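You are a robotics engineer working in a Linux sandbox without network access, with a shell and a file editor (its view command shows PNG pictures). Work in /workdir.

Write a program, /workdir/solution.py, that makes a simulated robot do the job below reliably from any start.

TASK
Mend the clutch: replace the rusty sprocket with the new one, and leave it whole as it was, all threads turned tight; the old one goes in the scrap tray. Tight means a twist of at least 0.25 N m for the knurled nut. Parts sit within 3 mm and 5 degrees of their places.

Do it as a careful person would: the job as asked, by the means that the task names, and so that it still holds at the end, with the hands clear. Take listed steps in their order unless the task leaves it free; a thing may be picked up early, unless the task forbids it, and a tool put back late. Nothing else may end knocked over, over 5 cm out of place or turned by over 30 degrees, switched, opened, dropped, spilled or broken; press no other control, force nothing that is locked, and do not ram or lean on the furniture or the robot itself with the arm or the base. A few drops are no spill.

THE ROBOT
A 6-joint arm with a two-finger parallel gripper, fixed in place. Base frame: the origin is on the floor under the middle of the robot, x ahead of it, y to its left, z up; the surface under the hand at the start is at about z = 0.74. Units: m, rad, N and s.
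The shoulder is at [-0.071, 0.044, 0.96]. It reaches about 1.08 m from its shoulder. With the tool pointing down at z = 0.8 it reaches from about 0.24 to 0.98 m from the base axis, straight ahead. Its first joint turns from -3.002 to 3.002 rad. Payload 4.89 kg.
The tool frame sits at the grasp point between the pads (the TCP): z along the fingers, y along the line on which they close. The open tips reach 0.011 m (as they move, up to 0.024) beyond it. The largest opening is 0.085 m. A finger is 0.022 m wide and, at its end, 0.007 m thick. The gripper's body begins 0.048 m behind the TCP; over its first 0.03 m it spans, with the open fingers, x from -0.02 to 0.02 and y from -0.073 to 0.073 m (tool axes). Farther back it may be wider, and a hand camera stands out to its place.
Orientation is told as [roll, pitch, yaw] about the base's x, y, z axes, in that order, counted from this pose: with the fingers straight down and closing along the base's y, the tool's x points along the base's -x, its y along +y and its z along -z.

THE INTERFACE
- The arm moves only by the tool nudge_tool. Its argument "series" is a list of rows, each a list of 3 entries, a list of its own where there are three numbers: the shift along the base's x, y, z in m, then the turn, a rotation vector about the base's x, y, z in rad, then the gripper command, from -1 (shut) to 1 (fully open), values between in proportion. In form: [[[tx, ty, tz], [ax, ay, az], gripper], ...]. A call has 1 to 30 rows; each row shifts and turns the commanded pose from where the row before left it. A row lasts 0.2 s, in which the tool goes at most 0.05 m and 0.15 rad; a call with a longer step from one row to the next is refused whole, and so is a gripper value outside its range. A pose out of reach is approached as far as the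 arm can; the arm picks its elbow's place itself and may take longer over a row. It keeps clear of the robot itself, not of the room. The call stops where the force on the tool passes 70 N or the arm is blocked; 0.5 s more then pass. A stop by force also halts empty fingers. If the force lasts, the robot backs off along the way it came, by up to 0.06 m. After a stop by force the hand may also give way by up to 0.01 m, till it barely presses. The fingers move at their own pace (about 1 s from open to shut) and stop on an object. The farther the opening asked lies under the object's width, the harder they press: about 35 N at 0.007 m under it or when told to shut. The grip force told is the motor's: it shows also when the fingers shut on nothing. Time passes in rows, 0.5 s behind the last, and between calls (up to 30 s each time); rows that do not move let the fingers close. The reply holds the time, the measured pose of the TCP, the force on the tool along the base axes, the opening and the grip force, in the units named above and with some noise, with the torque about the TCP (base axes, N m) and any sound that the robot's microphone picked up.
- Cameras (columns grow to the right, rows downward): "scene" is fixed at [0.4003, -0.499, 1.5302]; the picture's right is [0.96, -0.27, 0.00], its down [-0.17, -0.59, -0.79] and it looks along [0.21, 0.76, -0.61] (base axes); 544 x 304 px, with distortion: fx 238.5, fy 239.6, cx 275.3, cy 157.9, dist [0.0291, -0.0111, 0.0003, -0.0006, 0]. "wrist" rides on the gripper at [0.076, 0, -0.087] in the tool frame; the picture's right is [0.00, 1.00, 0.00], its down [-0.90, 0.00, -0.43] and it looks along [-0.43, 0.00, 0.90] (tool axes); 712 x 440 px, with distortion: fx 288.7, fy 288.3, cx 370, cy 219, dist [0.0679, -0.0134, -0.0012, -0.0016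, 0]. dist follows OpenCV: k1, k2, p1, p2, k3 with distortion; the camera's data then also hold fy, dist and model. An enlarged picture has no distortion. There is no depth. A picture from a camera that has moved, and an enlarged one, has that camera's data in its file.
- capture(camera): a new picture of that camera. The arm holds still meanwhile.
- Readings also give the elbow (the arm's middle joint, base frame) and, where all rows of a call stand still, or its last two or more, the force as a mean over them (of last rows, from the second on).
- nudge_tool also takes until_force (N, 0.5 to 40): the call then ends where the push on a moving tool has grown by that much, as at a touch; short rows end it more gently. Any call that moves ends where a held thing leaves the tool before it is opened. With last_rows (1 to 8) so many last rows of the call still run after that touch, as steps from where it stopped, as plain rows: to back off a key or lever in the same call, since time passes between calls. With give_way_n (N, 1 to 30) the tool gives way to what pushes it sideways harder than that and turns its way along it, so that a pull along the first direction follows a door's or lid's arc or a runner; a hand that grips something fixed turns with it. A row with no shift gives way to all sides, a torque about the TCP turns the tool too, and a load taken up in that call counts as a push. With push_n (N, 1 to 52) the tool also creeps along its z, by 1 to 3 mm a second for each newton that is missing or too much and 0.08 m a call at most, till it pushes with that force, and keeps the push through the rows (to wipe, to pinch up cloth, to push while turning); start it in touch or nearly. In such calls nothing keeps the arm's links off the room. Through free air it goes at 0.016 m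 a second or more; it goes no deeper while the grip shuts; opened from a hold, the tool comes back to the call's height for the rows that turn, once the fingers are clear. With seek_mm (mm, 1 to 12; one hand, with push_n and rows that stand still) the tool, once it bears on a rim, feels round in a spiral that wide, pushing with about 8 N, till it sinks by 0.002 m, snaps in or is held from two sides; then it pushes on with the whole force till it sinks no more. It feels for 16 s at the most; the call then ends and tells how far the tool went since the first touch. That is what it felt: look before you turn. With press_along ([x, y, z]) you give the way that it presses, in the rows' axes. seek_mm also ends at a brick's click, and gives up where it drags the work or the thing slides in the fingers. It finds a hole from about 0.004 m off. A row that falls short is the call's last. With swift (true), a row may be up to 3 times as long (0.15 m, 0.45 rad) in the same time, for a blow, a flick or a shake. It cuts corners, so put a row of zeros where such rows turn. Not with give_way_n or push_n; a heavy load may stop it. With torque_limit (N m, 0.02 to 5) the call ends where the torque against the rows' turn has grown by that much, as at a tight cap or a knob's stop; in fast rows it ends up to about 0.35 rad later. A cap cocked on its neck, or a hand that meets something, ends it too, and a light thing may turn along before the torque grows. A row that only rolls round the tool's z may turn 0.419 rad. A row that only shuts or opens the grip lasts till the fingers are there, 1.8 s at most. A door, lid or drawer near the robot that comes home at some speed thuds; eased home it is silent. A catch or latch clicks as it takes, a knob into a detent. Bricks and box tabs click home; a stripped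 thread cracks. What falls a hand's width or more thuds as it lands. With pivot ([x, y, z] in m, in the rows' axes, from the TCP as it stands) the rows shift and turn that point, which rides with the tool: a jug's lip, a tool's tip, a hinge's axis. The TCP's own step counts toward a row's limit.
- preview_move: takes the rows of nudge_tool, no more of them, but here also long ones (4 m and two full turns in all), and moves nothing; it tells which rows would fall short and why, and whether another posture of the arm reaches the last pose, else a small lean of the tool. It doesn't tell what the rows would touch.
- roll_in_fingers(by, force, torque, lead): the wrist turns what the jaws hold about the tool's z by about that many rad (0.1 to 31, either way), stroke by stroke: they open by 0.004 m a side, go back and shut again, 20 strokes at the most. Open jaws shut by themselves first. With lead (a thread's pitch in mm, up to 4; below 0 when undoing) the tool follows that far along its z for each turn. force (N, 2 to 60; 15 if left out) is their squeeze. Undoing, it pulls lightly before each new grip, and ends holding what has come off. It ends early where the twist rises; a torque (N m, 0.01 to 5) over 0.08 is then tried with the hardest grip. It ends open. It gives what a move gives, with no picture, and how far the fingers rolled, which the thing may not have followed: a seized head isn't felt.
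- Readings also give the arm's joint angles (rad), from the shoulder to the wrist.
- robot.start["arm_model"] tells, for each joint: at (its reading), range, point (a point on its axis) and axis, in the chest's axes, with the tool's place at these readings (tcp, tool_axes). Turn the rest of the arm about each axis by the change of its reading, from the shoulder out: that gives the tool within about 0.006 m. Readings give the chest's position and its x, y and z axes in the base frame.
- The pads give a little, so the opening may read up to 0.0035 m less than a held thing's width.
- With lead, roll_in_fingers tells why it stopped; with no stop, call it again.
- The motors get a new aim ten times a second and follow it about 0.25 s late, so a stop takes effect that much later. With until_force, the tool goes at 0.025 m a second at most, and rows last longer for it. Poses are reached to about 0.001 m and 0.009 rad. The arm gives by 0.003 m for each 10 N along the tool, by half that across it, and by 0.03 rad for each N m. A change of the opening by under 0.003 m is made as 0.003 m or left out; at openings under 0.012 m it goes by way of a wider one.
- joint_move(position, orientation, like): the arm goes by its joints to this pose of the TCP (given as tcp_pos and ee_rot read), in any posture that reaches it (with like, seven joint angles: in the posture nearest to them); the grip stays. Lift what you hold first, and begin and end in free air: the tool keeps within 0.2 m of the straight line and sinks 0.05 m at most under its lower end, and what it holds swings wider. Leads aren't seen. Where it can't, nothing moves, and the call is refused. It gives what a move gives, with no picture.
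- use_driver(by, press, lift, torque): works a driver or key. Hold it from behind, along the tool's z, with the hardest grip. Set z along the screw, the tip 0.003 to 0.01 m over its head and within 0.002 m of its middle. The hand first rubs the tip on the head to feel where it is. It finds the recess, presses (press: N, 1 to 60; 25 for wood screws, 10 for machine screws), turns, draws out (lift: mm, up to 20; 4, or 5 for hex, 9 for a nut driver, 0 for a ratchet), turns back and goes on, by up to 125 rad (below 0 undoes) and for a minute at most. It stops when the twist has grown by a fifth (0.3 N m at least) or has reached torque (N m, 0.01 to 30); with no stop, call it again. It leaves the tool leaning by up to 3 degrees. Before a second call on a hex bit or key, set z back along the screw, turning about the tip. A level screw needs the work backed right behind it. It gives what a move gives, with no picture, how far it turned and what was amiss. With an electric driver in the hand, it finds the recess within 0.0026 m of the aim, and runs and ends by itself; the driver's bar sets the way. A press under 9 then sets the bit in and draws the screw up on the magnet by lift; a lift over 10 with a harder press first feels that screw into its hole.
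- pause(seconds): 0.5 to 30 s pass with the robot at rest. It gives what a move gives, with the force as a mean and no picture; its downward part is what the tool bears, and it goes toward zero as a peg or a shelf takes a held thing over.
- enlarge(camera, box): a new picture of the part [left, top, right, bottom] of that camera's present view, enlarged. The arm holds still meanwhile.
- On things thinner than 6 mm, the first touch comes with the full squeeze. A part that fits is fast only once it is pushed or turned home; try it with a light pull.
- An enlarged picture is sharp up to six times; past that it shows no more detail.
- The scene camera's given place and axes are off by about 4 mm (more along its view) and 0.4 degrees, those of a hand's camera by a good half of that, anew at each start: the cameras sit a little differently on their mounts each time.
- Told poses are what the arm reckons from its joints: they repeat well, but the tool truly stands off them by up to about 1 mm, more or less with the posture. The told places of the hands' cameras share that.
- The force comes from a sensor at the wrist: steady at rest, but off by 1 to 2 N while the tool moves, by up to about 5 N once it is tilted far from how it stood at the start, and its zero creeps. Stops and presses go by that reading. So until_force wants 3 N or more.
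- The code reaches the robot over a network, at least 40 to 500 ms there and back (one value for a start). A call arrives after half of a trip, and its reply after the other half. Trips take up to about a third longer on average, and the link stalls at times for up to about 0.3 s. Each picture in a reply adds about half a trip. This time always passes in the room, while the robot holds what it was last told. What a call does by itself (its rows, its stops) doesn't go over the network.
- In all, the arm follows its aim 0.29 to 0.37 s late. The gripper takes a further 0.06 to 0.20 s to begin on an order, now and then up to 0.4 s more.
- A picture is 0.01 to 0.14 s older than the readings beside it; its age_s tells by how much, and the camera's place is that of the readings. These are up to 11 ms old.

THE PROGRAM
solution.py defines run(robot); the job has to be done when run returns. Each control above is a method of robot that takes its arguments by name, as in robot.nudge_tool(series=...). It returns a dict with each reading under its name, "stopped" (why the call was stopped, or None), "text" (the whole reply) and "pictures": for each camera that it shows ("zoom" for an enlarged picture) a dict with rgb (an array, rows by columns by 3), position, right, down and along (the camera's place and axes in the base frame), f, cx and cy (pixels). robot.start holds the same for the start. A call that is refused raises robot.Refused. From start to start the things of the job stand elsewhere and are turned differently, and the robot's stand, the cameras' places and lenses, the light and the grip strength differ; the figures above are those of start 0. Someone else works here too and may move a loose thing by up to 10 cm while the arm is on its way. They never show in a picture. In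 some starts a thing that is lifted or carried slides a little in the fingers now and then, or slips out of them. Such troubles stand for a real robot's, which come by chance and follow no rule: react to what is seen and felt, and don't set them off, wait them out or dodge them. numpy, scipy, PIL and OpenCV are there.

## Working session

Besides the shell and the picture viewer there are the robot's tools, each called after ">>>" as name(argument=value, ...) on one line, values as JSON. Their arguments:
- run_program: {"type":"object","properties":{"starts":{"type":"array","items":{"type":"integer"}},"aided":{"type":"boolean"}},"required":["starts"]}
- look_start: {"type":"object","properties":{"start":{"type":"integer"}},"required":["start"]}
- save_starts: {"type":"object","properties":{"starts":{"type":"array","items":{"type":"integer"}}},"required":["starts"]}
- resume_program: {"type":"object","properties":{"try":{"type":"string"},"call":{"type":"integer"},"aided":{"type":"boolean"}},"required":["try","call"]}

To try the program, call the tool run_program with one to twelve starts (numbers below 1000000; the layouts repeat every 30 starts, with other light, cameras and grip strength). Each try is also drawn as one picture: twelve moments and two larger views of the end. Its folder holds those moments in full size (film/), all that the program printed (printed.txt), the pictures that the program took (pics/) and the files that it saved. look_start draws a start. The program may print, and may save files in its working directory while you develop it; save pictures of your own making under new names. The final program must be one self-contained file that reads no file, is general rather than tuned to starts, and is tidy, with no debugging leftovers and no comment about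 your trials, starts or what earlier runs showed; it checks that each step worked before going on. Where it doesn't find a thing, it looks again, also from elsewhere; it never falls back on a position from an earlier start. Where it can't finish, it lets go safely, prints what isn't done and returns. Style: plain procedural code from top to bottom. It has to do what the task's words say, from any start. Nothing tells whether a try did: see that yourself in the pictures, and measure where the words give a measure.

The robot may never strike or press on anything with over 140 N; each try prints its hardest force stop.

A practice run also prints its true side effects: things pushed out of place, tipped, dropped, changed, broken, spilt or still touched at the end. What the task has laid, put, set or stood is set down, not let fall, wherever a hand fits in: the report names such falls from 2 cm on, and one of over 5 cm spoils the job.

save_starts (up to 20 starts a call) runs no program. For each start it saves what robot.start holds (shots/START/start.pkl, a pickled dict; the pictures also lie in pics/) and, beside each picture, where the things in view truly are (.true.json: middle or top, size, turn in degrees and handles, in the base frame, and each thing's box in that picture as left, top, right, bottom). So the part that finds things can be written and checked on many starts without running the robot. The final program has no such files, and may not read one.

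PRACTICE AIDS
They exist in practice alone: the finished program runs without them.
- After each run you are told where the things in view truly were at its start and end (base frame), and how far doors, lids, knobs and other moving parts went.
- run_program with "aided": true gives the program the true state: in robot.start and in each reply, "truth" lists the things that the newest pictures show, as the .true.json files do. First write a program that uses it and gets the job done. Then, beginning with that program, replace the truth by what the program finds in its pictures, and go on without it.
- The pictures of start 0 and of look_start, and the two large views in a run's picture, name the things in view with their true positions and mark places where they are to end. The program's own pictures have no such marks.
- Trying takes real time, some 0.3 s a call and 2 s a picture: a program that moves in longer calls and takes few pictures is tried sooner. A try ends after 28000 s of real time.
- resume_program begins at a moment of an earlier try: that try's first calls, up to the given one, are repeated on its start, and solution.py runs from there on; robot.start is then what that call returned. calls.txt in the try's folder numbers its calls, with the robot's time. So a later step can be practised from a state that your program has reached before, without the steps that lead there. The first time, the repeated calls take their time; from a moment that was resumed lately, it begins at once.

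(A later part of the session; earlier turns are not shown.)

```bash
cd /workdir; d=$(ls -d runs/* | tail -1); ls $d; cut -c1-200 $(find $d -name trace.txt)
```

```text
calls.txt
film
film.png
job.pkl
pics
printed.txt
solution.py
trace.txt
#4 clutch [432.3 601.1 742.2   2.1  -0.4  -1.9] 0.72
#6 clutch [431.6 601.7 742.1   1.6  -0.5  -2.1] 0.78
#8 clutch [428.9 601.6 741.9   0.9   1.3  -0.5] 0.85
#10 clutch [431.3 598.7 741.7   0.6   0.2  -2.7] 0.85
#12 clutch [431.3 601.3 742.1   3.7  -0.8  -0.4] 0.82
#18    nudge [429.8 600.6 849.9] [-0.001, 0.003, 1.572] F [0.0, -0.2, 0.7] T [0.04, 0.01, 0.01] 0.0239 row 19: touch   
#19 calibrated [430.1 600.1 739.9   0.   -0.    3.4] [430.  600.1 821.4] [-76.2   1.1  85.5] [112.79364 121.97356 115.75145]
#19 == knurled nut lay_aside 33.2
#21 tray [274.1 567.1 739.9   0.    0.   87.3] [0.276, 0.563, 0.754]
#21 spot [412.1 486.1 739.9]
#23 measure knurle  [430.2 600.2 812.   -3.5  -1.2  27.8] [(1.1, 0.92)] ('true-', array([0.2, 0.2, 0. ]), 0)
#28    nudge [430.  600.7 836.4] [0.003, -0.005, 1.572] F [-0.1, -1.5, 0.1] T [0.09, -0.31, 0.02] 0.0421 row 5: touch a  
#30    roll_ [430.3 600.3 836.6] [-0.009, 0.0, 2.372] F [0.0, 0.2, -0.6] T [-0.03, -0.02, 0.02] 0.0632   -0.803
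#35    nudge [430.7 600.2 837.9] [0.001, 0.005, -3.074] F [1.1, -1.1, -0.1] T [-0.12, 0.18, 0.05] 0.0416 row 6: touch a  
#41    nudge [430.3 600.1 839.5] [0.0, 0.0, -3.087] F [-0.6, -1.4, -0.2] T [-0.03, 0.09, 0.05] 0.0421 row 5: touch a  
#47    nudge [430.  600.2 841. ] [0.0, -0.007, -3.088] F [0.0, -1.4, -1.1] T [0.04, 0.08, 0.0] 0.0416 row 6: touch a  
#53    nudge [430.5 600.2 842.2] [0.003, 0.003, -3.082] F [-0.3, -0.7, -1.9] T [0.01, 0.03, 0.03] 0.0416 row 6: touch a  
#60 picked knurle [ -0.6  -0.  -24.4] 0.0421
#63    nudge [412.2 486.6 762.7] [-0.003, -0.002, 1.574] F [0.4, -0.7, 0.1] T [0.08, 0.07, 0.02] 0.0421 row 16: touch   
#67 tray [271.1 567.1 739.9   0.    0.   87.3] [0.276, 0.563, 0.754]
#67 spot [493.1 501.1 739.9]
#69 measure knurle  [412.1 487.3 740.1   0.6   0.2 136.2] [(1.25, 0.88)] ('true-', array([0.1, 0.3, 0.1]), 0)
#69 == disc spring pack lay_aside 170.3
#71 measure disc s  [429.8 600.7 799.6  -0.8  -0.8   3.7] [(1.17, 0.93)] ('true-', array([-0.2,  0.7, -0.4]), 0)
#78 picked disc s [  0.1  -0.  -24.2] 0.04
#81    nudge [493.7 501.5 763.7] [-0.002, 0.002, 1.566] F [0.6, 0.0, 0.7] T [0.02, 0.02, 0.0] 0.04 row 16: touch   
#85 tray [271.1 567.1 739.9   0.    0.   87.3] [0.276, 0.563, 0.754]
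#85 spot [343.1 447.1 739.9]
#87 measure disc s  [494.  501.2 739.4  -1.2  -0.1   1.3] [(1.18, 0.94)] ('true-', array([ 0. ,  0.2, -0.6]), 0)
#87 == pressure plate lay_aside 206.8
#89 measure pressu  [430.1 600.3 788.7   4.6  -1.    2.8] [(1.12, 0.95)] ('true-', array([ 0.1,  0.3, -0.8]), 0)
#96 picked pressu [ -0.1  -0.  -23.2] 0.046
#99    nudge [343.3 447.1 762.8] [0.0, -0.002, 1.567] F [0.7, 0.0, 0.0] T [-0.01, 0.07, 0.05] 0.046 row 15: touch   
#103 tray [271.1 567.1 739.9   0.    0.   87.3] [0.276, 0.563, 0.754]
#103 spot [463.1 423.1 739.9]
#105 measure pressu  [343.2 447.2 739.8   3.9  -0.1  -6.5] [(1.15, 0.92)] ('true-', array([ 0.2,  0.2, -0.7]), 0)
#105 == rusty sprocket lay_in_tray 245.3
#107 measure rusty   [430.4 600.6 781.    2.2  -2.9   3.5] [(1.09, 0.99)] ('true-', array([ 0.3,  0.6, -0. ]), 0)
#112 picked rusty  [ -0.1  -0.  -21.3] 0.0541
#112 yaw -10
#114 tray [274.1 561.1 739.9   0.    0.   87.3] [0.276, 0.563, 0.754]
#116    nudge [270.8 567.1 765.1] [0.004, 0.003, 1.396] F [1.1, -0.3, 0.4] T [0.1, 0.11, -0.02] 0.0541 row 15: touch   
#119 measure rusty   [270.7 566.7 743.8   1.9  -1.7  -1.4] [(1.29, 0.97)] ('true-', array([-0.3,  0.7, -0.2]), 0)
#120 tray [274.1 567.1 739.9   0.    0.  174.5] [0.276, 0.563, 0.754]
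#120 == new sprocket put_on_shaft 278.1
#122 tray [274.1 567.1 739.9   0.    0.   87.3] [0.276, 0.563, 0.754]
#122 guesses new sp [array([632.1, 580.1]), array([294.1, 820.1]), array([360.1, 822.1])]
#123 measure new sp  [620.6 571.2 760.    1.3  -4.1  -0.3] [(0.95, 0.97)] ('true-', array([ 0.5,  1.2, -0. ]), 0)
#125 measure new sp  [619.9 570.3 759.7   0.3  -0.7  -1.4] [(1.26, 0.87)] ('true-', array([-0.1,  0.3, -0.3]), 0)
#128 measure new sp  [620.2 570.2 759.7   5.2  -0.9  -1.3] [(1.14, 0.7)] ('true-', array([ 0.2,  0.2, -0.3]), 0)
#135 picked new sp [  0.   -0.  -22.1] 0.0541
#137 measure new sp held [429.2 600.3 840.4   2.   -3.    0. ] [(1.02, 0.48)] ('true-', array([ 0.2,  0.3, -0.6]), 0)
#144 aligned [-0.   0.2  3.8] offset [  0.2   0.1 -21.9] [-0.002, 0.0, 1.569]
#147    nudge [430.2 600.1 802.6] [-0.002, 0.0, 1.569] F [0.6, -0.6, 0.1] T [0.12, 0.06, 0.03] 0.0541 row 9: touch a  
#147 slide True [ 0.2  0.2 -0.2]
#150 measure new sp  [430.2 600.2 780.6   1.1  -1.8  -0. ] [(1.13, 0.84)] ('true-', array([ 0.2,  0.2, -0.4]), 0)
#150 == pressure plate put_on_shaft 329.8
#152 measure pressu  [343.5 447.3 739.8   4.8  -1.2  -4.1] [(1.15, 0.95)] ('true-', array([ 0.5,  0.2, -0.7]), 0)
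#155 measure pressu  [343.5 447.4 740.    1.9  -1.3  -5.1] [(1.19, 0.99)] ('true-', array([ 0.5,  0.4, -0.5]), 0)
#160 picked pressu [ -0.2  -0.  -22.9] 0.046
#162 measure pressu held [429.7 600.4 838.4   0.8  -2.3  -3.7] [(1.19, 0.85)] ('true-', array([-0.3,  0.4, -0.1]), 0)
#170 aligned [ 0.2 -0.   4.1] offset [ -0.2   0.  -23.2] [0.0, 0.0, 1.569]
#173    nudge [430.  600.7 812. ] [0.0, 0.0, 1.569] F [1.4, -0.6, 0.4] T [0.08, 0.18, 0.01] 0.046 row 10: touch   
#173 slide True [-0.1  0.4 -0.1]
#176 measure pressu  [430.  600.2 788.8   8.4  -0.9  -3.5] [(1.09, 0.97)] ('true-', array([ 0. ,  0.2, -0.7]), 0)
#176 == disc spring pack put_on_shaft 375.9
#178 measure disc s  [493.6 501.7 739.1   0.9  -1.4   3.4] [(1.19, 0.95)] ('true-', array([-0.4,  0.7, -0.9]), 0)
#181 measure disc s  None [(0.02, 0.0), (0.03, 0.0)] 
#181 get_clear <run_path>.Setback: the disc spring pack is no longer where it was
#184 measure disc s  None [(0.02, 0.0), (0.03, 0.0)] 
#186 tray [274.1 567.1 739.9   0.    0.   87.3] [0.276, 0.563, 0.754]
#186 guesses disc s [array([494.1, 440.1]), array([528.1, 932.1]), array([524.1, 902.1])]
#187 measure disc s  [495.3 441.5 739.3   0.9 -11.    0.4] [(1.02, 0.42)] ('true-', array([ 1.2,  0.5, -0.7]), 0)
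#189 measure disc s  [494.1 441.3 739.8  -0.3  -1.8  -2.8] [(1.18, 0.72)] ('true-', array([ 0.1,  0.3, -0.2]), 0)
#192 measure disc s  [494.3 441.4 739.4  -0.7  -1.1  -5. ] [(1.17, 1.0)] ('true-', array([ 0.3,  0.4, -0.6]), 0)
#197 picked disc s [  0.   -0.  -24.3] 0.04
#199 measure disc s held [429.4 600.9 836.9   3.1  -0.6   0.1] [(1.1, 0.82)] ('true-', array([-0.6,  0.8, -0.1]), 0)
#209 aligned [ 0.8 -0.   3.4] offset [  0.2   0.  -24.8] [0.002, 0.002, 1.569]
#212    nudge [430.5 600.4 824.1] [0.002, 0.002, 1.569] F [0.7, -0.1, 0.7] T [0.01, 0.04, 0.02] 0.04 row 8: touch a  
#212 slide True [ 0.4  0.5 -0.6]
#215 measure disc s  [430.8 600.1 799.3   0.1  -1.3   0.1] [(1.14, 0.95)] ('true-', array([-0.2,  0.1, -0.7]), 0)
#215 == knurled nut put_on_shaft 441.0
#217 measure knurle  [412.6 487.1 740.    0.7  -1.2 135.7] [(1.2, 0.95)] ('true-', array([0.5, 0.1, 0. ]), 0)
#220 measure knurle  [412.6 486.9 740.2  -1.8  -2.7 135. ] [(1.16, 0.97)] ('true-', array([ 0.6, -0. ,  0.2]), 0)
#224 picked knurle [ -0.  -0. -24.] 0.0421
#226 measure knurle held [429.3 600.  838.5  -1.8  -2.  135.2] [(1.13, 0.81)] ('true-', array([0.2, 0.1, 0.5]), 0)
#232 aligned [ 0.  -0.1  3.9] offset [ -0.1   0.  -24.2] [0.0, 0.0, 1.569]
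#233    nudge [430.1 600.1 840.8] [0.0, 0.0, 1.569] F [0.5, -0.7, -1.5] T [0.13, 0.03, 0.02] 0.0421 row 16: touch   
#233 slide True [ 0.  -0.   0.2]
#236 measure knurle  [429.9 599.9 816.7  -7.8  -2.9 135.7] [(1.1, 0.85)] ('true-', array([-0.2, -0.1,  0.7]), 0)
#246 measure knurle  [430.1 600.2 815.4   2.8   1.3  33.2] [(1.23, 0.11)] ('true-', array([0.1, 0.1, 0.4]), 0)
#254 measure knurle  [430.1 600.2 814.5   2.3   2.  144.8] [(1.23, 0.11)] ('true-', array([0.1, 0.2, 0.5]), 0)
#262 measure knurle  [430.1 600.  813.4   2.1   0.8  50.3] [(1.21, 0.12)] ('true-', array([0.1, 0. , 0.4]), 0)
#270 measure knurle  [429.9 600.1 812.1  -0.2   1.2 166.6] [(1.2, 0.12)] ('true-', array([-0.1,  0.1,  0.1]), 0)
#276    nudge [429.9 600.  836.3] [-0.005, 0.0, 2.386] F [1.4, -0.9, 0.3] T [0.2, 0.1, -0.31] 0.0416 row 8: the torque grew by the amount asked; the c  
#278 measure knurle  [429.9 600.1 811.9  -3.   -3.6 185.2] [(1.12, 0.76)] ('true-', array([-0.2,  0.1, -0.1]), 0)
#280    roll_ [430.2 600.4 836. ] [0.0, -0.003, 1.389] F [0.2, -0.1, -0.4] T [-0.02, 0.01, 0.01] 0.0619 the twist at the wrist rose to the torque asked for  0.14
#284 measure knurle  [430.  599.9 812.2  -5.4  -0.4 111.1] [(1.11, 0.87)] ('true-', array([-0. , -0.1,  0.2]), 0)
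#284 == rusty sprocket lay_in_tray 605.6
#286 measure rusty   [270.7 566.5 743.6  -0.1  -0.5  -1.4] [(1.29, 0.98)] ('true-', array([-0.3,  0.5, -0.4]), 0)
#287 tray [274.1 564.1 739.9   0.    0.   87.3] [0.276, 0.563, 0.754]
#287 get_clear NoneType: None
```

```bash
cd /workdir && cat part1.py
```

```text
"""Mend the slip clutch: swap its rusty sprocket for the new one and build it up again.

The nut is unscrewed, and nut, spring pack and pressure plate are laid on the bench. The rusty
sprocket goes in the scrap tray. The new sprocket and the three parts go on the shaft, and the nut
is turned tight. Things are found by colour and then measured by fitting their rims to the edges
in an enlarged picture. Each part is looked at again after each move, and moved again if need be.

Units are m, rad and N, except in the table of parts, which is in mm. A pose is
[x, y, z, lean about x, lean about y, spin] of the middle of a thing's underside.
"""
from types import SimpleNamespace

import cv2
import numpy as np
from scipy import ndimage
from scipy.spatial.transform import Rotation

MM = 0.001
UP = np.array([0.0, 0.0, 1.0])

# The clutch and the tray. Heights count from the bench.
NOMINAL_BENCH = 0.74
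BASE_SIZE, BASE_TOP = (0.110, 0.071), 0.0118
BOLT_PLACE, BOLT_RADIUS = (0.044, 0.025), 0.00495
SHAFT_RADIUS, SHAFT_FLAT, SHAFT_TOP = 0.01048, 0.00804, 0.0815
PITCH, THREAD_LENGTH = 0.0015, 0.0045
TRAY_SIZE, TRAY_FLOOR, TRAY_RIM = (0.130, 0.100), 0.004, 0.028
TIGHTENING_TORQUE = 0.45

# A tint is a colour's log ratio to the bench's: brightness, red over green, blue over green.
BASE_TINT = (-0.33, -0.15, 0.29)

# seat: height of the underside on the clutch. outer, inner: profiles, as (height, radius).
# marks: further circles. face: radii of the top face. period: the spin after which it looks alike.
# clarity: the share of its rims that a picture shows as edges.
NUT = SimpleNamespace(
    name="knurled nut", seat=72, width=42, height=14, face=(13, 19), tint=(-0.94, 0.03, 0.10),
    outer=[(0, 19.9), (0.75, 20.6), (13.25, 20.6), (14, 19.9)],
    inner=[(0, 12.1), (1, 11.35), (13, 11.35), (14, 12.1)],
    marks=[], knurl=0.38, flats=0, period=np.pi / 15, clarity=0.65)
SPRING = SimpleNamespace(
    name="disc spring pack", seat=60, width=40, height=12, face=(13, 19), tint=(-1.1, -0.21, 0.5),
    outer=[(0, 20), (12, 20)],
    inner=[(1, 11.5), (11, 11.5)],
    marks=[], knurl=0, flats=0, period=0, clarity=0.75)
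PLATE = SimpleNamespace(
    name="pressure plate", seat=49, width=46, height=11, face=(13, 21), tint=(-0.26, 0.22, -0.70),
    outer=[(0, 23), (10.2, 23), (11, 22.35)],
    inner=[(0, 12.05), (1, 11.3), (10.1, 11.3), (11, 12.05)],
    marks=[], knurl=0, flats=2.5, period=np.pi, clarity=0.7)
OLD = SimpleNamespace(
    name="rusty sprocket", seat=41, width=54, height=8, face=(15, 21), tint=(-0.60, 0.46, -0.18),
    outer=[(0, 21.5), (7.5, 21.5), (8, 20.95)],
    inner=[(0, 12.2), (1, 11.15), (7.05, 11.15), (8, 12.2)],
    marks=[(8, 13.4)], knurl=0, flats=0, period=0, clarity=0.5)
NEW = SimpleNamespace(**dict(vars(OLD), name="new sprocket", tint=(0.2, 0.09, 0.06), clarity=0.65))

# How far the finger tips reach beyond the TCP, by opening.
OPENINGS, TIP_REACHES = (0.024, 0.040, 0.046, 0.054, 0.060, 0.085), (0.024, 0.0227, 0.0216, 0.020, 0.0188, 0.011)
FULL_OPENING = 0.085
FINGER_ROOM = 0.013
TIP_MARGIN = 0.0015
TRAVEL_HEIGHT, SURVEY_HEIGHT = 0.122, 0.31
STROKE = 4.5

# Places from which to look over the bench: ahead of the clutch and to its left.
LOOKOUTS = ((-0.13, 0.0), (-0.02, 0.0), (-0.12, 0.2), (-0.12, -0.2), (-0.22, 0.0))


class Setback(Exception):
    """A step went wrong and may be tried again."""


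class GiveUp(Exception):
    """The job can't be finished."""


# ---------------------------------------------------------------- geometry

def wrap(angle, period=2 * np.pi):
    return (angle + period / 2) % period - period / 2


def heading(angle):
    return np.array([np.cos(angle), np.sin(angle), 0.0])


def about_z(angle):
    return Rotation.from_rotvec(angle * UP).as_matrix()


def axes_of(pose):
    return Rotation.from_rotvec([pose[3], pose[4], 0]).as_matrix() @ about_z(pose[5])


def lean_of(pose):
    return np.hypot(pose[3], pose[4])


def middle_of(part, pose):
    return pose[:3] + axes_of(pose)[:, 2] * part.height * MM / 2


def circle(radius, z, count=72, centre=(0, 0)):
    """Points and tangents of a level loop. The radius may be a function of the angle."""
    def points(angles):
        r = radius(angles) if callable(radius) else radius
        return np.column_stack([centre[0] + r * np.cos(angles), centre[1] + r * np.sin(angles), np.full(count, z)])

    angles = (np.arange(count) + 0.5) * 2 * np.pi / count
    tangents = points(angles + 1e-3) - points(angles - 1e-3)
    return points(angles), tangents / np.linalg.norm(tangents, axis=1, keepdims=True)


def with_flats(radius, flat, angles):
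    return np.minimum(radius, flat / np.maximum(np.abs(np.sin(angles)), 1e-6))


def outer_radius(part, z, angles):
    knurl = part.knurl * np.clip(1.3 * np.cos(30 * angles), -1, 1)
    return (np.interp(z / MM, *zip(*part.outer)) + knurl) * MM


def inner_radius(part, z, angles):
    radius = np.interp(z / MM, *zip(*part.inner))
    return with_flats(radius, radius - part.flats, angles) * MM


def edge_model(loops, solid, height):
    """Rims to be laid on a picture's edges. solid(radius, angle, z) tells where the body hides them."""
    return SimpleNamespace(points=np.vstack([loop[0] for loop in loops]), solid=solid, height=height,
                           tangents=np.vstack([loop[1] for loop in loops]))


def part_model(part):
    def solid(r, angle, z, skin=0.12 * MM):
        across = (r > inner_radius(part, z, angle) + skin) & (r < outer_radius(part, z, angle) - skin)
        low, high = (np.interp(r / MM, [part.inner[i][1], part.outer[i][1]], [part.inner[i][0], part.outer[i][0]])
                     for i in (0, -1))
        return across & (z > low * MM + skin) & (z < high * MM - skin)

    loops = [circle(lambda a, z=z: outer_radius(part, z * MM, a), z * MM, 120) for z, _ in part.outer]
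    loops += [circle(lambda a, z=z: inner_radius(part, z * MM, a), z * MM) for z, _ in part.inner]
    loops += [circle(r * MM, z * MM) for z, r in part.marks]
    return edge_model(loops, solid, part.height * MM)


def clutch_model():
    """The whole clutch: its bolt heads, the end of the shaft and the bore of the nut."""
    def solid(r, angle, z):
        sprocket = (r < 0.028) & (z > 0.038) & (z < 0.050)
        return sprocket | (r < 0.024) & (z < 0.060) | (r > 0.0116) & (r < 0.0215) & (z < 0.0849)

    loops = [circle(BOLT_RADIUS, BASE_TOP, 32, np.multiply(BOLT_PLACE, corner))
             for corner in ((1, 1), (1, -1), (-1, 1), (-1, -1))]
    loops.append(circle(lambda a: with_flats(SHAFT_RADIUS, SHAFT_FLAT, a), SHAFT_TOP, 96))
    loops += [circle(r * MM, (NUT.seat + z) * MM, 36) for z, r in NUT.inner[2:]]
    return edge_model(loops, solid, (NUT.seat + NUT.height) * MM)


# ---------------------------------------------------------------- cameras

def told_view(picture):
    """A picture with its camera. Below the slope `horizon`, only a `gap` between the fingers is clear."""
    axes = Rotation.from_matrix(np.column_stack([picture["right"], picture["down"], picture["along"]]))
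    return SimpleNamespace(rgb=np.asarray(picture["rgb"], np.float32), dist=picture.get("dist"),
                           position=np.array(picture["position"], float), axes=axes.as_matrix(),
                           focal=np.array([picture["f"], picture.get("fy", picture["f"])]),
                           centre=np.array([picture["cx"], picture["cy"]]), horizon=np.inf, gap=0.0)


def moved_view(view, change):
    """The view with its camera shifted and turned a little, in the camera's own axes."""
    return SimpleNamespace(**dict(vars(view), position=view.position + view.axes @ change[:3],
                                  axes=view.axes @ Rotation.from_rotvec(change[3:]).as_matrix()))


def rays(view, points):
    """Where points lie in the camera's view, as slopes to the right and downward."""
    local = (points - view.position) @ view.axes
    return local[..., :2] / np.maximum(local[..., 2:], 1e-3)


def project(view, points):
    slopes = rays(view, points)
    if view.dist is not None:
        k1, k2, p1, p2, k3 = view.dist
        x, y = slopes[..., 0], slopes[..., 1]
        r2 = np.minimum(x * x + y * y, 3.0)
        gain = 1 + r2 * (k1 + r2 * (k2 + r2 * k3))
        slopes = np.stack([x * gain + 2 * p1 * x * y + p2 * (r2 + 2 * x * x),
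                           y * gain + 2 * p2 * x * y + p1 * (r2 + 2 * y * y)], -1)
    return view.centre + view.focal * slopes


def pixels_per_mm(view, point):
    return view.focal[0] * MM / max((point - view.position) @ view.axes[:, 2], 0.02)


def in_picture(view, pixels, margin=2):
    size = np.array(view.rgb.shape[1::-1])
    return np.all((pixels > margin) & (pixels < size - 1 - margin), axis=-1)


def sample(image, pixels):
    flat = pixels.reshape(-1, 2).astype(np.float32)
    padded = np.pad(flat, ((0, -len(flat) % 1000), (0, 0))).reshape(-1, 1000, 2)
    values = cv2.remap(image, padded, None, cv2.INTER_LINEAR, borderMode=cv2.BORDER_REPLICATE)
    return values.reshape(-1, 3)[:len(flat)].reshape(pixels.shape[:-1] + (3,))


# ---------------------------------------------------------------- measuring by edges

def smoothed(view, sigma):
    return cv2.GaussianBlur(16 * np.sqrt(view.rgb + 6), (0, 0), max(sigma, 0.7))


def visible_rims(view, model, pose, shaft):
    """Which rim points the camera sees, with their pixels and their normals in the picture."""
    axes = axes_of(pose)
    sight = (view.position - pose[:3]) @ axes - model.points
    rise = (model.height - model.points[:, 2]) / np.maximum(sight[:, 2], 0.01)
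    path = model.points + np.linspace(0.02, 1, 30)[:, None, None] * sight * rise[:, None]
    x, y, z = np.moveaxis(path, -1, 0)
    seen = ~model.solid(np.hypot(x, y), np.arctan2(y, x), z).any(axis=0)

    points = model.points @ axes.T + pose[:3]
    if shaft is not None:
        sight = view.position - points
        rise = np.maximum(shaft[2] - points[:, 2], 0) / sight[:, 2]
        path = points + np.linspace(0, 1, 12)[:, None, None] * sight * rise[:, None]
        behind = np.linalg.norm(path[..., :2] - shaft[:2], axis=-1).min(axis=0) < SHAFT_RADIUS
        seen &= ~(behind & (rise > 0))

    pixels = project(view, points)
    along = project(view, points + 0.2 * MM * model.tangents @ axes.T) - pixels
    along /= np.linalg.norm(along, axis=1, keepdims=True) + 1e-9
    seen &= in_picture(view, pixels, 4)
    return np.flatnonzero(seen), pixels[seen], along[seen] @ [[0, 1], [-1, 0]]


def best_guesses(view, model, guesses, span, step, shaft):
    """Shift each guess sideways to where its rims lie on the strongest edges; the best come first."""
    scale = pixels_per_mm(view, guesses[0][:3])
    image = smoothed(view, 0.5 * scale * step / MM)
    ticks = np.arange(-span, span + step / 2, step)
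    shifts = np.stack(np.meshgrid(ticks, ticks), -1).reshape(-1, 2)
    scored = []
    for guess in guesses:
        _, pixels, normals = visible_rims(view, model, guess, shaft)
        if len(pixels) < 40:
            continue
        keep = np.linspace(0, len(pixels) - 1, min(len(pixels), 160)).astype(int)
        top = guess[:3] + model.height * UP / 2
        slope = (project(view, top + MM * np.eye(3)[:2]) - project(view, top)) / MM
        places = pixels[keep] + (shifts @ slope)[:, None]
        across = 0.5 * scale * step / MM * normals[keep]
        contrast = np.linalg.norm(sample(image, places + across) - sample(image, places - across), axis=-1)
        scores = np.sqrt(contrast).mean(axis=1)
        scored.append((scores.max(), guess + np.r_[shifts[scores.argmax()], np.zeros(4)]))
    return [guess for _, guess in sorted(scored, key=lambda pair: -pair[0])]


def match_edges(view, model, pose, reach, shaft):
    """For each visible rim point, the edge that lies across it within reach."""
    scale = pixels_per_mm(view, pose[:3] + model.height * UP)
    image = smoothed(view, 0.1 * scale)
    grain = np.median(np.linalg.norm(np.diff(image[::4], axis=1), axis=-1)) + 0.1
    index, pixels, normals = visible_rims(view, model, pose, shaft)
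    reach = max(reach / MM * scale, 1.5)
    steps = 0.5 * np.arange(-int(2 * reach) - 2, int(2 * reach) + 3)
    line = pixels[:, None] + steps[:, None] * normals[:, None]
    aside = 1.3 * (normals @ [[0, 1], [-1, 0]])[:, None]
    profile = sum(sample(image, line + side * aside) for side in (-1, 0, 1)) / 3
    slope = np.linalg.norm(profile[:, 2:] - profile[:, :-2], axis=-1)
    before, here, after = slope[:, :-2], slope[:, 1:-1], slope[:, 2:]
    steps = steps[2:-2]
    peaks = np.where((here >= before) & (here > after), here * np.exp(-0.5 * (steps / reach) ** 2), 0)
    best = np.arange(len(index)), peaks.argmax(axis=1)
    bend = np.minimum(before[best] - 2 * here[best] + after[best], -1e-6)
    offsets = steps[best[1]] + np.clip(0.25 * (before[best] - after[best]) / bend, -0.25, 0.25)
    weights = np.clip((peaks[best] / grain - 1.5) / 3, 0, 1)
    return SimpleNamespace(view=view, points=model.points[index], edges=pixels + offsets[:, None] * normals,
                           normals=normals, weights=weights, scale=scale, offsets=offsets / scale)


def solve_pose(matches, pose, prior, spread, tolerance):
    """Robust least squares for a pose; with twelve values, also for a correction of the camera's place."""
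    def misses(values):
        misses = []
        for match in matches:
            view = moved_view(match.view, values[6:]) if len(values) > 6 else match.view
            pixels = project(view, match.points @ axes_of(values).T + values[:3])
            misses.append(((pixels - match.edges) * match.normals).sum(axis=1) / match.scale * MM)
        return np.concatenate(misses)

    weights = np.concatenate([match.weights for match in matches]) / (0.25 * MM) ** 2
    for _ in range(4):
        miss = misses(pose)
        slopes = np.column_stack([(misses(pose + 1e-5 * unit) - miss) / 1e-5 for unit in np.eye(len(pose))])
        weighted = slopes.T * weights / (1 + (miss / tolerance) ** 2)
        pose = pose - np.linalg.solve(weighted @ slopes + np.diag(spread ** -2.0),
                                      weighted @ miss + (pose - prior) / spread ** 2)
    return pose


def refine_pose(view, model, guess, spread, shaft):
    """The pose near a guess that fits the picture best, and the share of the rims that then lie on edges."""
    pose = guess
    for reach in (0.7 * MM, 0.5 * MM, 0.35 * MM, 0.3 * MM):
        match = match_edges(view, model, pose, reach, shaft)
        if len(match.points) < 40:
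            return pose, 0.0
        pose = solve_pose([match], pose, guess, spread, reach / 3)
    match = match_edges(view, model, pose, 0.3 * MM, shaft)
    return pose, np.sum(match.weights * np.exp(-(match.offsets / 0.15) ** 2)) / max(len(match.points), 40)


def fit_part(view, part, guesses, span, shaft):
    """The best pose of a part from any of the guesses, and the quality of that fit: about 1 if true."""
    model = part_model(part)
    spread = np.array([0.01, 0.01, 0.01, 0.1, 0.1, 0.1])
    fits = [(guesses[0], 0.0)]
    for guess in best_guesses(view, model, guesses, span, 0.7 * MM, shaft)[:3]:
        spins = np.linspace(0, part.period, 4 if part.knurl else 30, endpoint=False) if part.period else [0]
        turned = [guess + np.r_[np.zeros(5), spin] for spin in spins]
        for guess in best_guesses(view, model, turned, 0.9 * MM, 0.3 * MM, shaft)[:1]:
            fits.append(refine_pose(view, model, guess, spread, shaft))
    pose, share = max(fits, key=lambda fit: fit[1])
    return pose, share / part.clarity


def along_sight(view, pose, height, rises):
    """Guesses that put a thing's top at the same spot in the picture, at other heights."""
    sight = view.position - pose[:3] - height * UP
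    return [pose + np.r_[sight / sight[2] * rise, 0, 0, 0] for rise in rises]


def leaning(part, guesses, leans):
    """Each guess tipped over in all directions, about the middle of its top."""
    tipped = []
    for guess in guesses:
        for lean in leans:
            for direction in np.linspace(0, 2 * np.pi, 8, endpoint=False):
                pose = np.r_[guess[:3], lean * heading(direction)[:2], guess[5]]
                pose[:3] += (axes_of(guess)[:, 2] - axes_of(pose)[:, 2]) * part.height * MM
                tipped.append(pose)
    return tipped


# ---------------------------------------------------------------- finding by colour

def tint_of(rgb, reference):
    red, green, blue = np.moveaxis(np.log((rgb + 4) / (reference + 4)), -1, 0)
    return np.stack([(red + green + blue) / 3, red - green, blue - green], -1)


def likeness(tint, wanted):
    """From 0 to 1. Shade and gloss change brightness and saturation, so those count less than hue."""
    wanted = np.array(wanted)
    chroma = np.linalg.norm(tint[..., 1:] - wanted[1:], axis=-1) / (0.10 + 0.35 * np.linalg.norm(wanted[1:]))
    return np.exp(-0.5 * (chroma ** 2 + ((tint[..., 0] - wanted[0]) / 0.4) ** 2))


def plan_view(view, centre, z, half, cell):
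    """The picture laid out on a level plane, with the cells that it shows."""
    ticks = np.arange(-half, half + cell / 2, cell)
    x, y = np.meshgrid(centre[0] + ticks, centre[1] + ticks)
    points = np.stack([x, y, np.full_like(x, z)], -1)
    pixels = project(view, points)
    right, down = np.moveaxis(rays(view, points), -1, 0)
    shown = in_picture(view, pixels) & ((down < view.horizon) | (np.abs(right) < view.gap) & (down < 0.6))
    rgb = sample(cv2.GaussianBlur(view.rgb, (0, 0), 0.8), pixels)
    return SimpleNamespace(points=points, rgb=rgb, shown=shown, cell=cell)


def mean_under(values, mask):
    return cv2.filter2D(values.astype(np.float32), -1, (mask / mask.sum()).astype(np.float32),
                        borderType=cv2.BORDER_CONSTANT)


def offsets_within(plan, radius):
    ticks = np.arange(-int(radius / plan.cell), int(radius / plan.cell) + 1) * plan.cell
    return np.meshgrid(ticks, ticks)


def ring(plan, inner, outer):
    distance = np.hypot(*offsets_within(plan, outer))
    return (distance >= inner) & (distance <= outer)


def summits(plan, scores, least, count, apart):
    """The cells of the highest scores that lie apart from each other."""
    cells = []
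    while len(cells) < count and scores.max() > least:
        cells.append(np.unravel_index(scores.argmax(), scores.shape))
        scores = np.where(np.linalg.norm(plan.points - plan.points[cells[-1]], axis=-1) < apart, least, scores)
    return cells


def find_rectangles(plan, mask, size, hole, count):
    """(score, point, turn) of rectangles that the mask fills, but for a round hole, and doesn't spill over."""
    evidence = np.where(mask, 1.0, -1.0) * plan.shown
    x, y = offsets_within(plan, np.hypot(*size) / 2 + 0.02)
    turns = np.radians(np.arange(0, 180, 5))
    scores = []
    for turn in turns:
        beyond = np.maximum(np.abs(x * np.cos(turn) + y * np.sin(turn)) - size[0] / 2,
                            np.abs(y * np.cos(turn) - x * np.sin(turn)) - size[1] / 2)
        inside, border = (beyond <= 0) & (np.hypot(x, y) >= hole), (beyond > 0) & (beyond < 0.016)
        scores.append(mean_under(evidence, inside) - mean_under(evidence, border))
    best, turn = np.max(scores, axis=0) / 2, turns[np.argmax(scores, axis=0)]
    return [(best[cell], plan.points[cell], turn[cell]) for cell in summits(plan, best, 0.3, count, 0.08)]


def clutch_guesses(view, centre, half):
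    """(score, pose, bench colour) of blue plates on a plain ground; drawings on white paper score low."""
    plan = plan_view(view, centre, NOMINAL_BENCH + BASE_TOP, half, 0.004)
    tint = tint_of(plan.rgb, cv2.medianBlur(plan.rgb.astype(np.uint8), 61).astype(np.float32))
    blue = tint[..., 2] - tint[..., 1] > 0.2
    guesses = []
    for score, point, turn in find_rectangles(plan, blue, BASE_SIZE, 0.028, 10):
        distance = np.linalg.norm(plan.points - point, axis=-1)
        inside, around = plan.shown & blue & (distance < 0.06), plan.shown & (distance > 0.07) & (distance < 0.1)
        if inside.any() and around.any():
            ground = np.median(plan.rgb[around], axis=0)
            score *= likeness(tint_of(np.median(plan.rgb[inside], axis=0), ground), BASE_TINT)
            score *= likeness(tint_of(plan.rgb[around], ground), (0, 0, 0)).mean()
            guesses.append((score, np.array([point[0], point[1], NOMINAL_BENCH, 0, 0, turn]), ground))
    return sorted([guess for guess in guesses if guess[0] > 0.15], key=lambda guess: -guess[0])


def bare_bench(plan, bench_colour):
    """The cells that show nothing but the bench, and the tint of all cells."""
    tint = tint_of(plan.rgb, bench_colour)
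    alike = plan.shown & (np.linalg.norm(tint[..., 1:], axis=-1) < 0.07) & (np.abs(tint[..., 0]) < 0.4)
    if alike.any():
        tint = tint_of(plan.rgb, np.median(plan.rgb[alike], axis=0))
    smooth = cv2.GaussianBlur(tint.astype(np.float32), (0, 0), 0.003 / plan.cell)
    bare = (np.linalg.norm(smooth[..., 1:], axis=-1) < 0.07) & (smooth[..., 0] > -0.5) & (smooth[..., 0] < 0.3)
    return bare & plan.shown, tint


def part_guesses(view, part, clutch, bench_colour):
    """Poses at which a ring of the part's size and colour seems to lie on the bench, the likeliest first."""
    plan = plan_view(view, clutch, clutch[2] + part.height * MM, 0.55, 0.002)
    bare, tint = bare_bench(plan, bench_colour)
    alike = likeness(tint, part.tint) * plan.shown * ~bare
    scores = mean_under(alike, ring(plan, part.face[0] * MM, part.face[1] * MM))
    scores -= 0.5 * mean_under(alike, ring(plan, 0.032, 0.04))
    if part is NEW:
        bush = mean_under(np.clip(tint[..., 1] - tint[..., 2], 0, 0.6) * plan.shown, ring(plan, 0.009, 0.014))
        scores *= np.clip(bush / 0.3, 0.2, 1)
    scores *= mean_under(bare, ring(plan, 0.03, 0.1)) > 0.15
    return [np.r_[plan.points[cell][:2], clutch[2], 0, 0, 0] for cell in summits(plan, scores, 0.12, 3, 0.03)]


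def face_likeness(view, part, pose, bench_colour):
    """How well the top of a fitted part shows that part's colour."""
    points = circle(np.mean(part.face) * MM, part.height * MM)[0] @ axes_of(pose).T + pose[:3]
    colour = np.median(sample(view.rgb, project(view, points)), axis=0)
    return likeness(tint_of(colour, bench_colour), part.tint)


def tray_in(view, clutch, bench_colour):
    """The pose of the red tray, if the picture shows it."""
    plan = plan_view(view, clutch, clutch[2] + TRAY_RIM / 2, 0.6, 0.003)
    bare, tint = bare_bench(plan, bench_colour)
    for _, point, turn in find_rectangles(plan, tint[..., 1] > 0.65, TRAY_SIZE, 0.03, 3):
        around = plan.shown & (np.abs(np.linalg.norm(plan.points - point, axis=-1) - 0.1) < 0.015)
        if around.any() and bare[around].mean() > 0.2:
            return np.array([point[0], point[1], clutch[2], 0, 0, turn])
    return None
```

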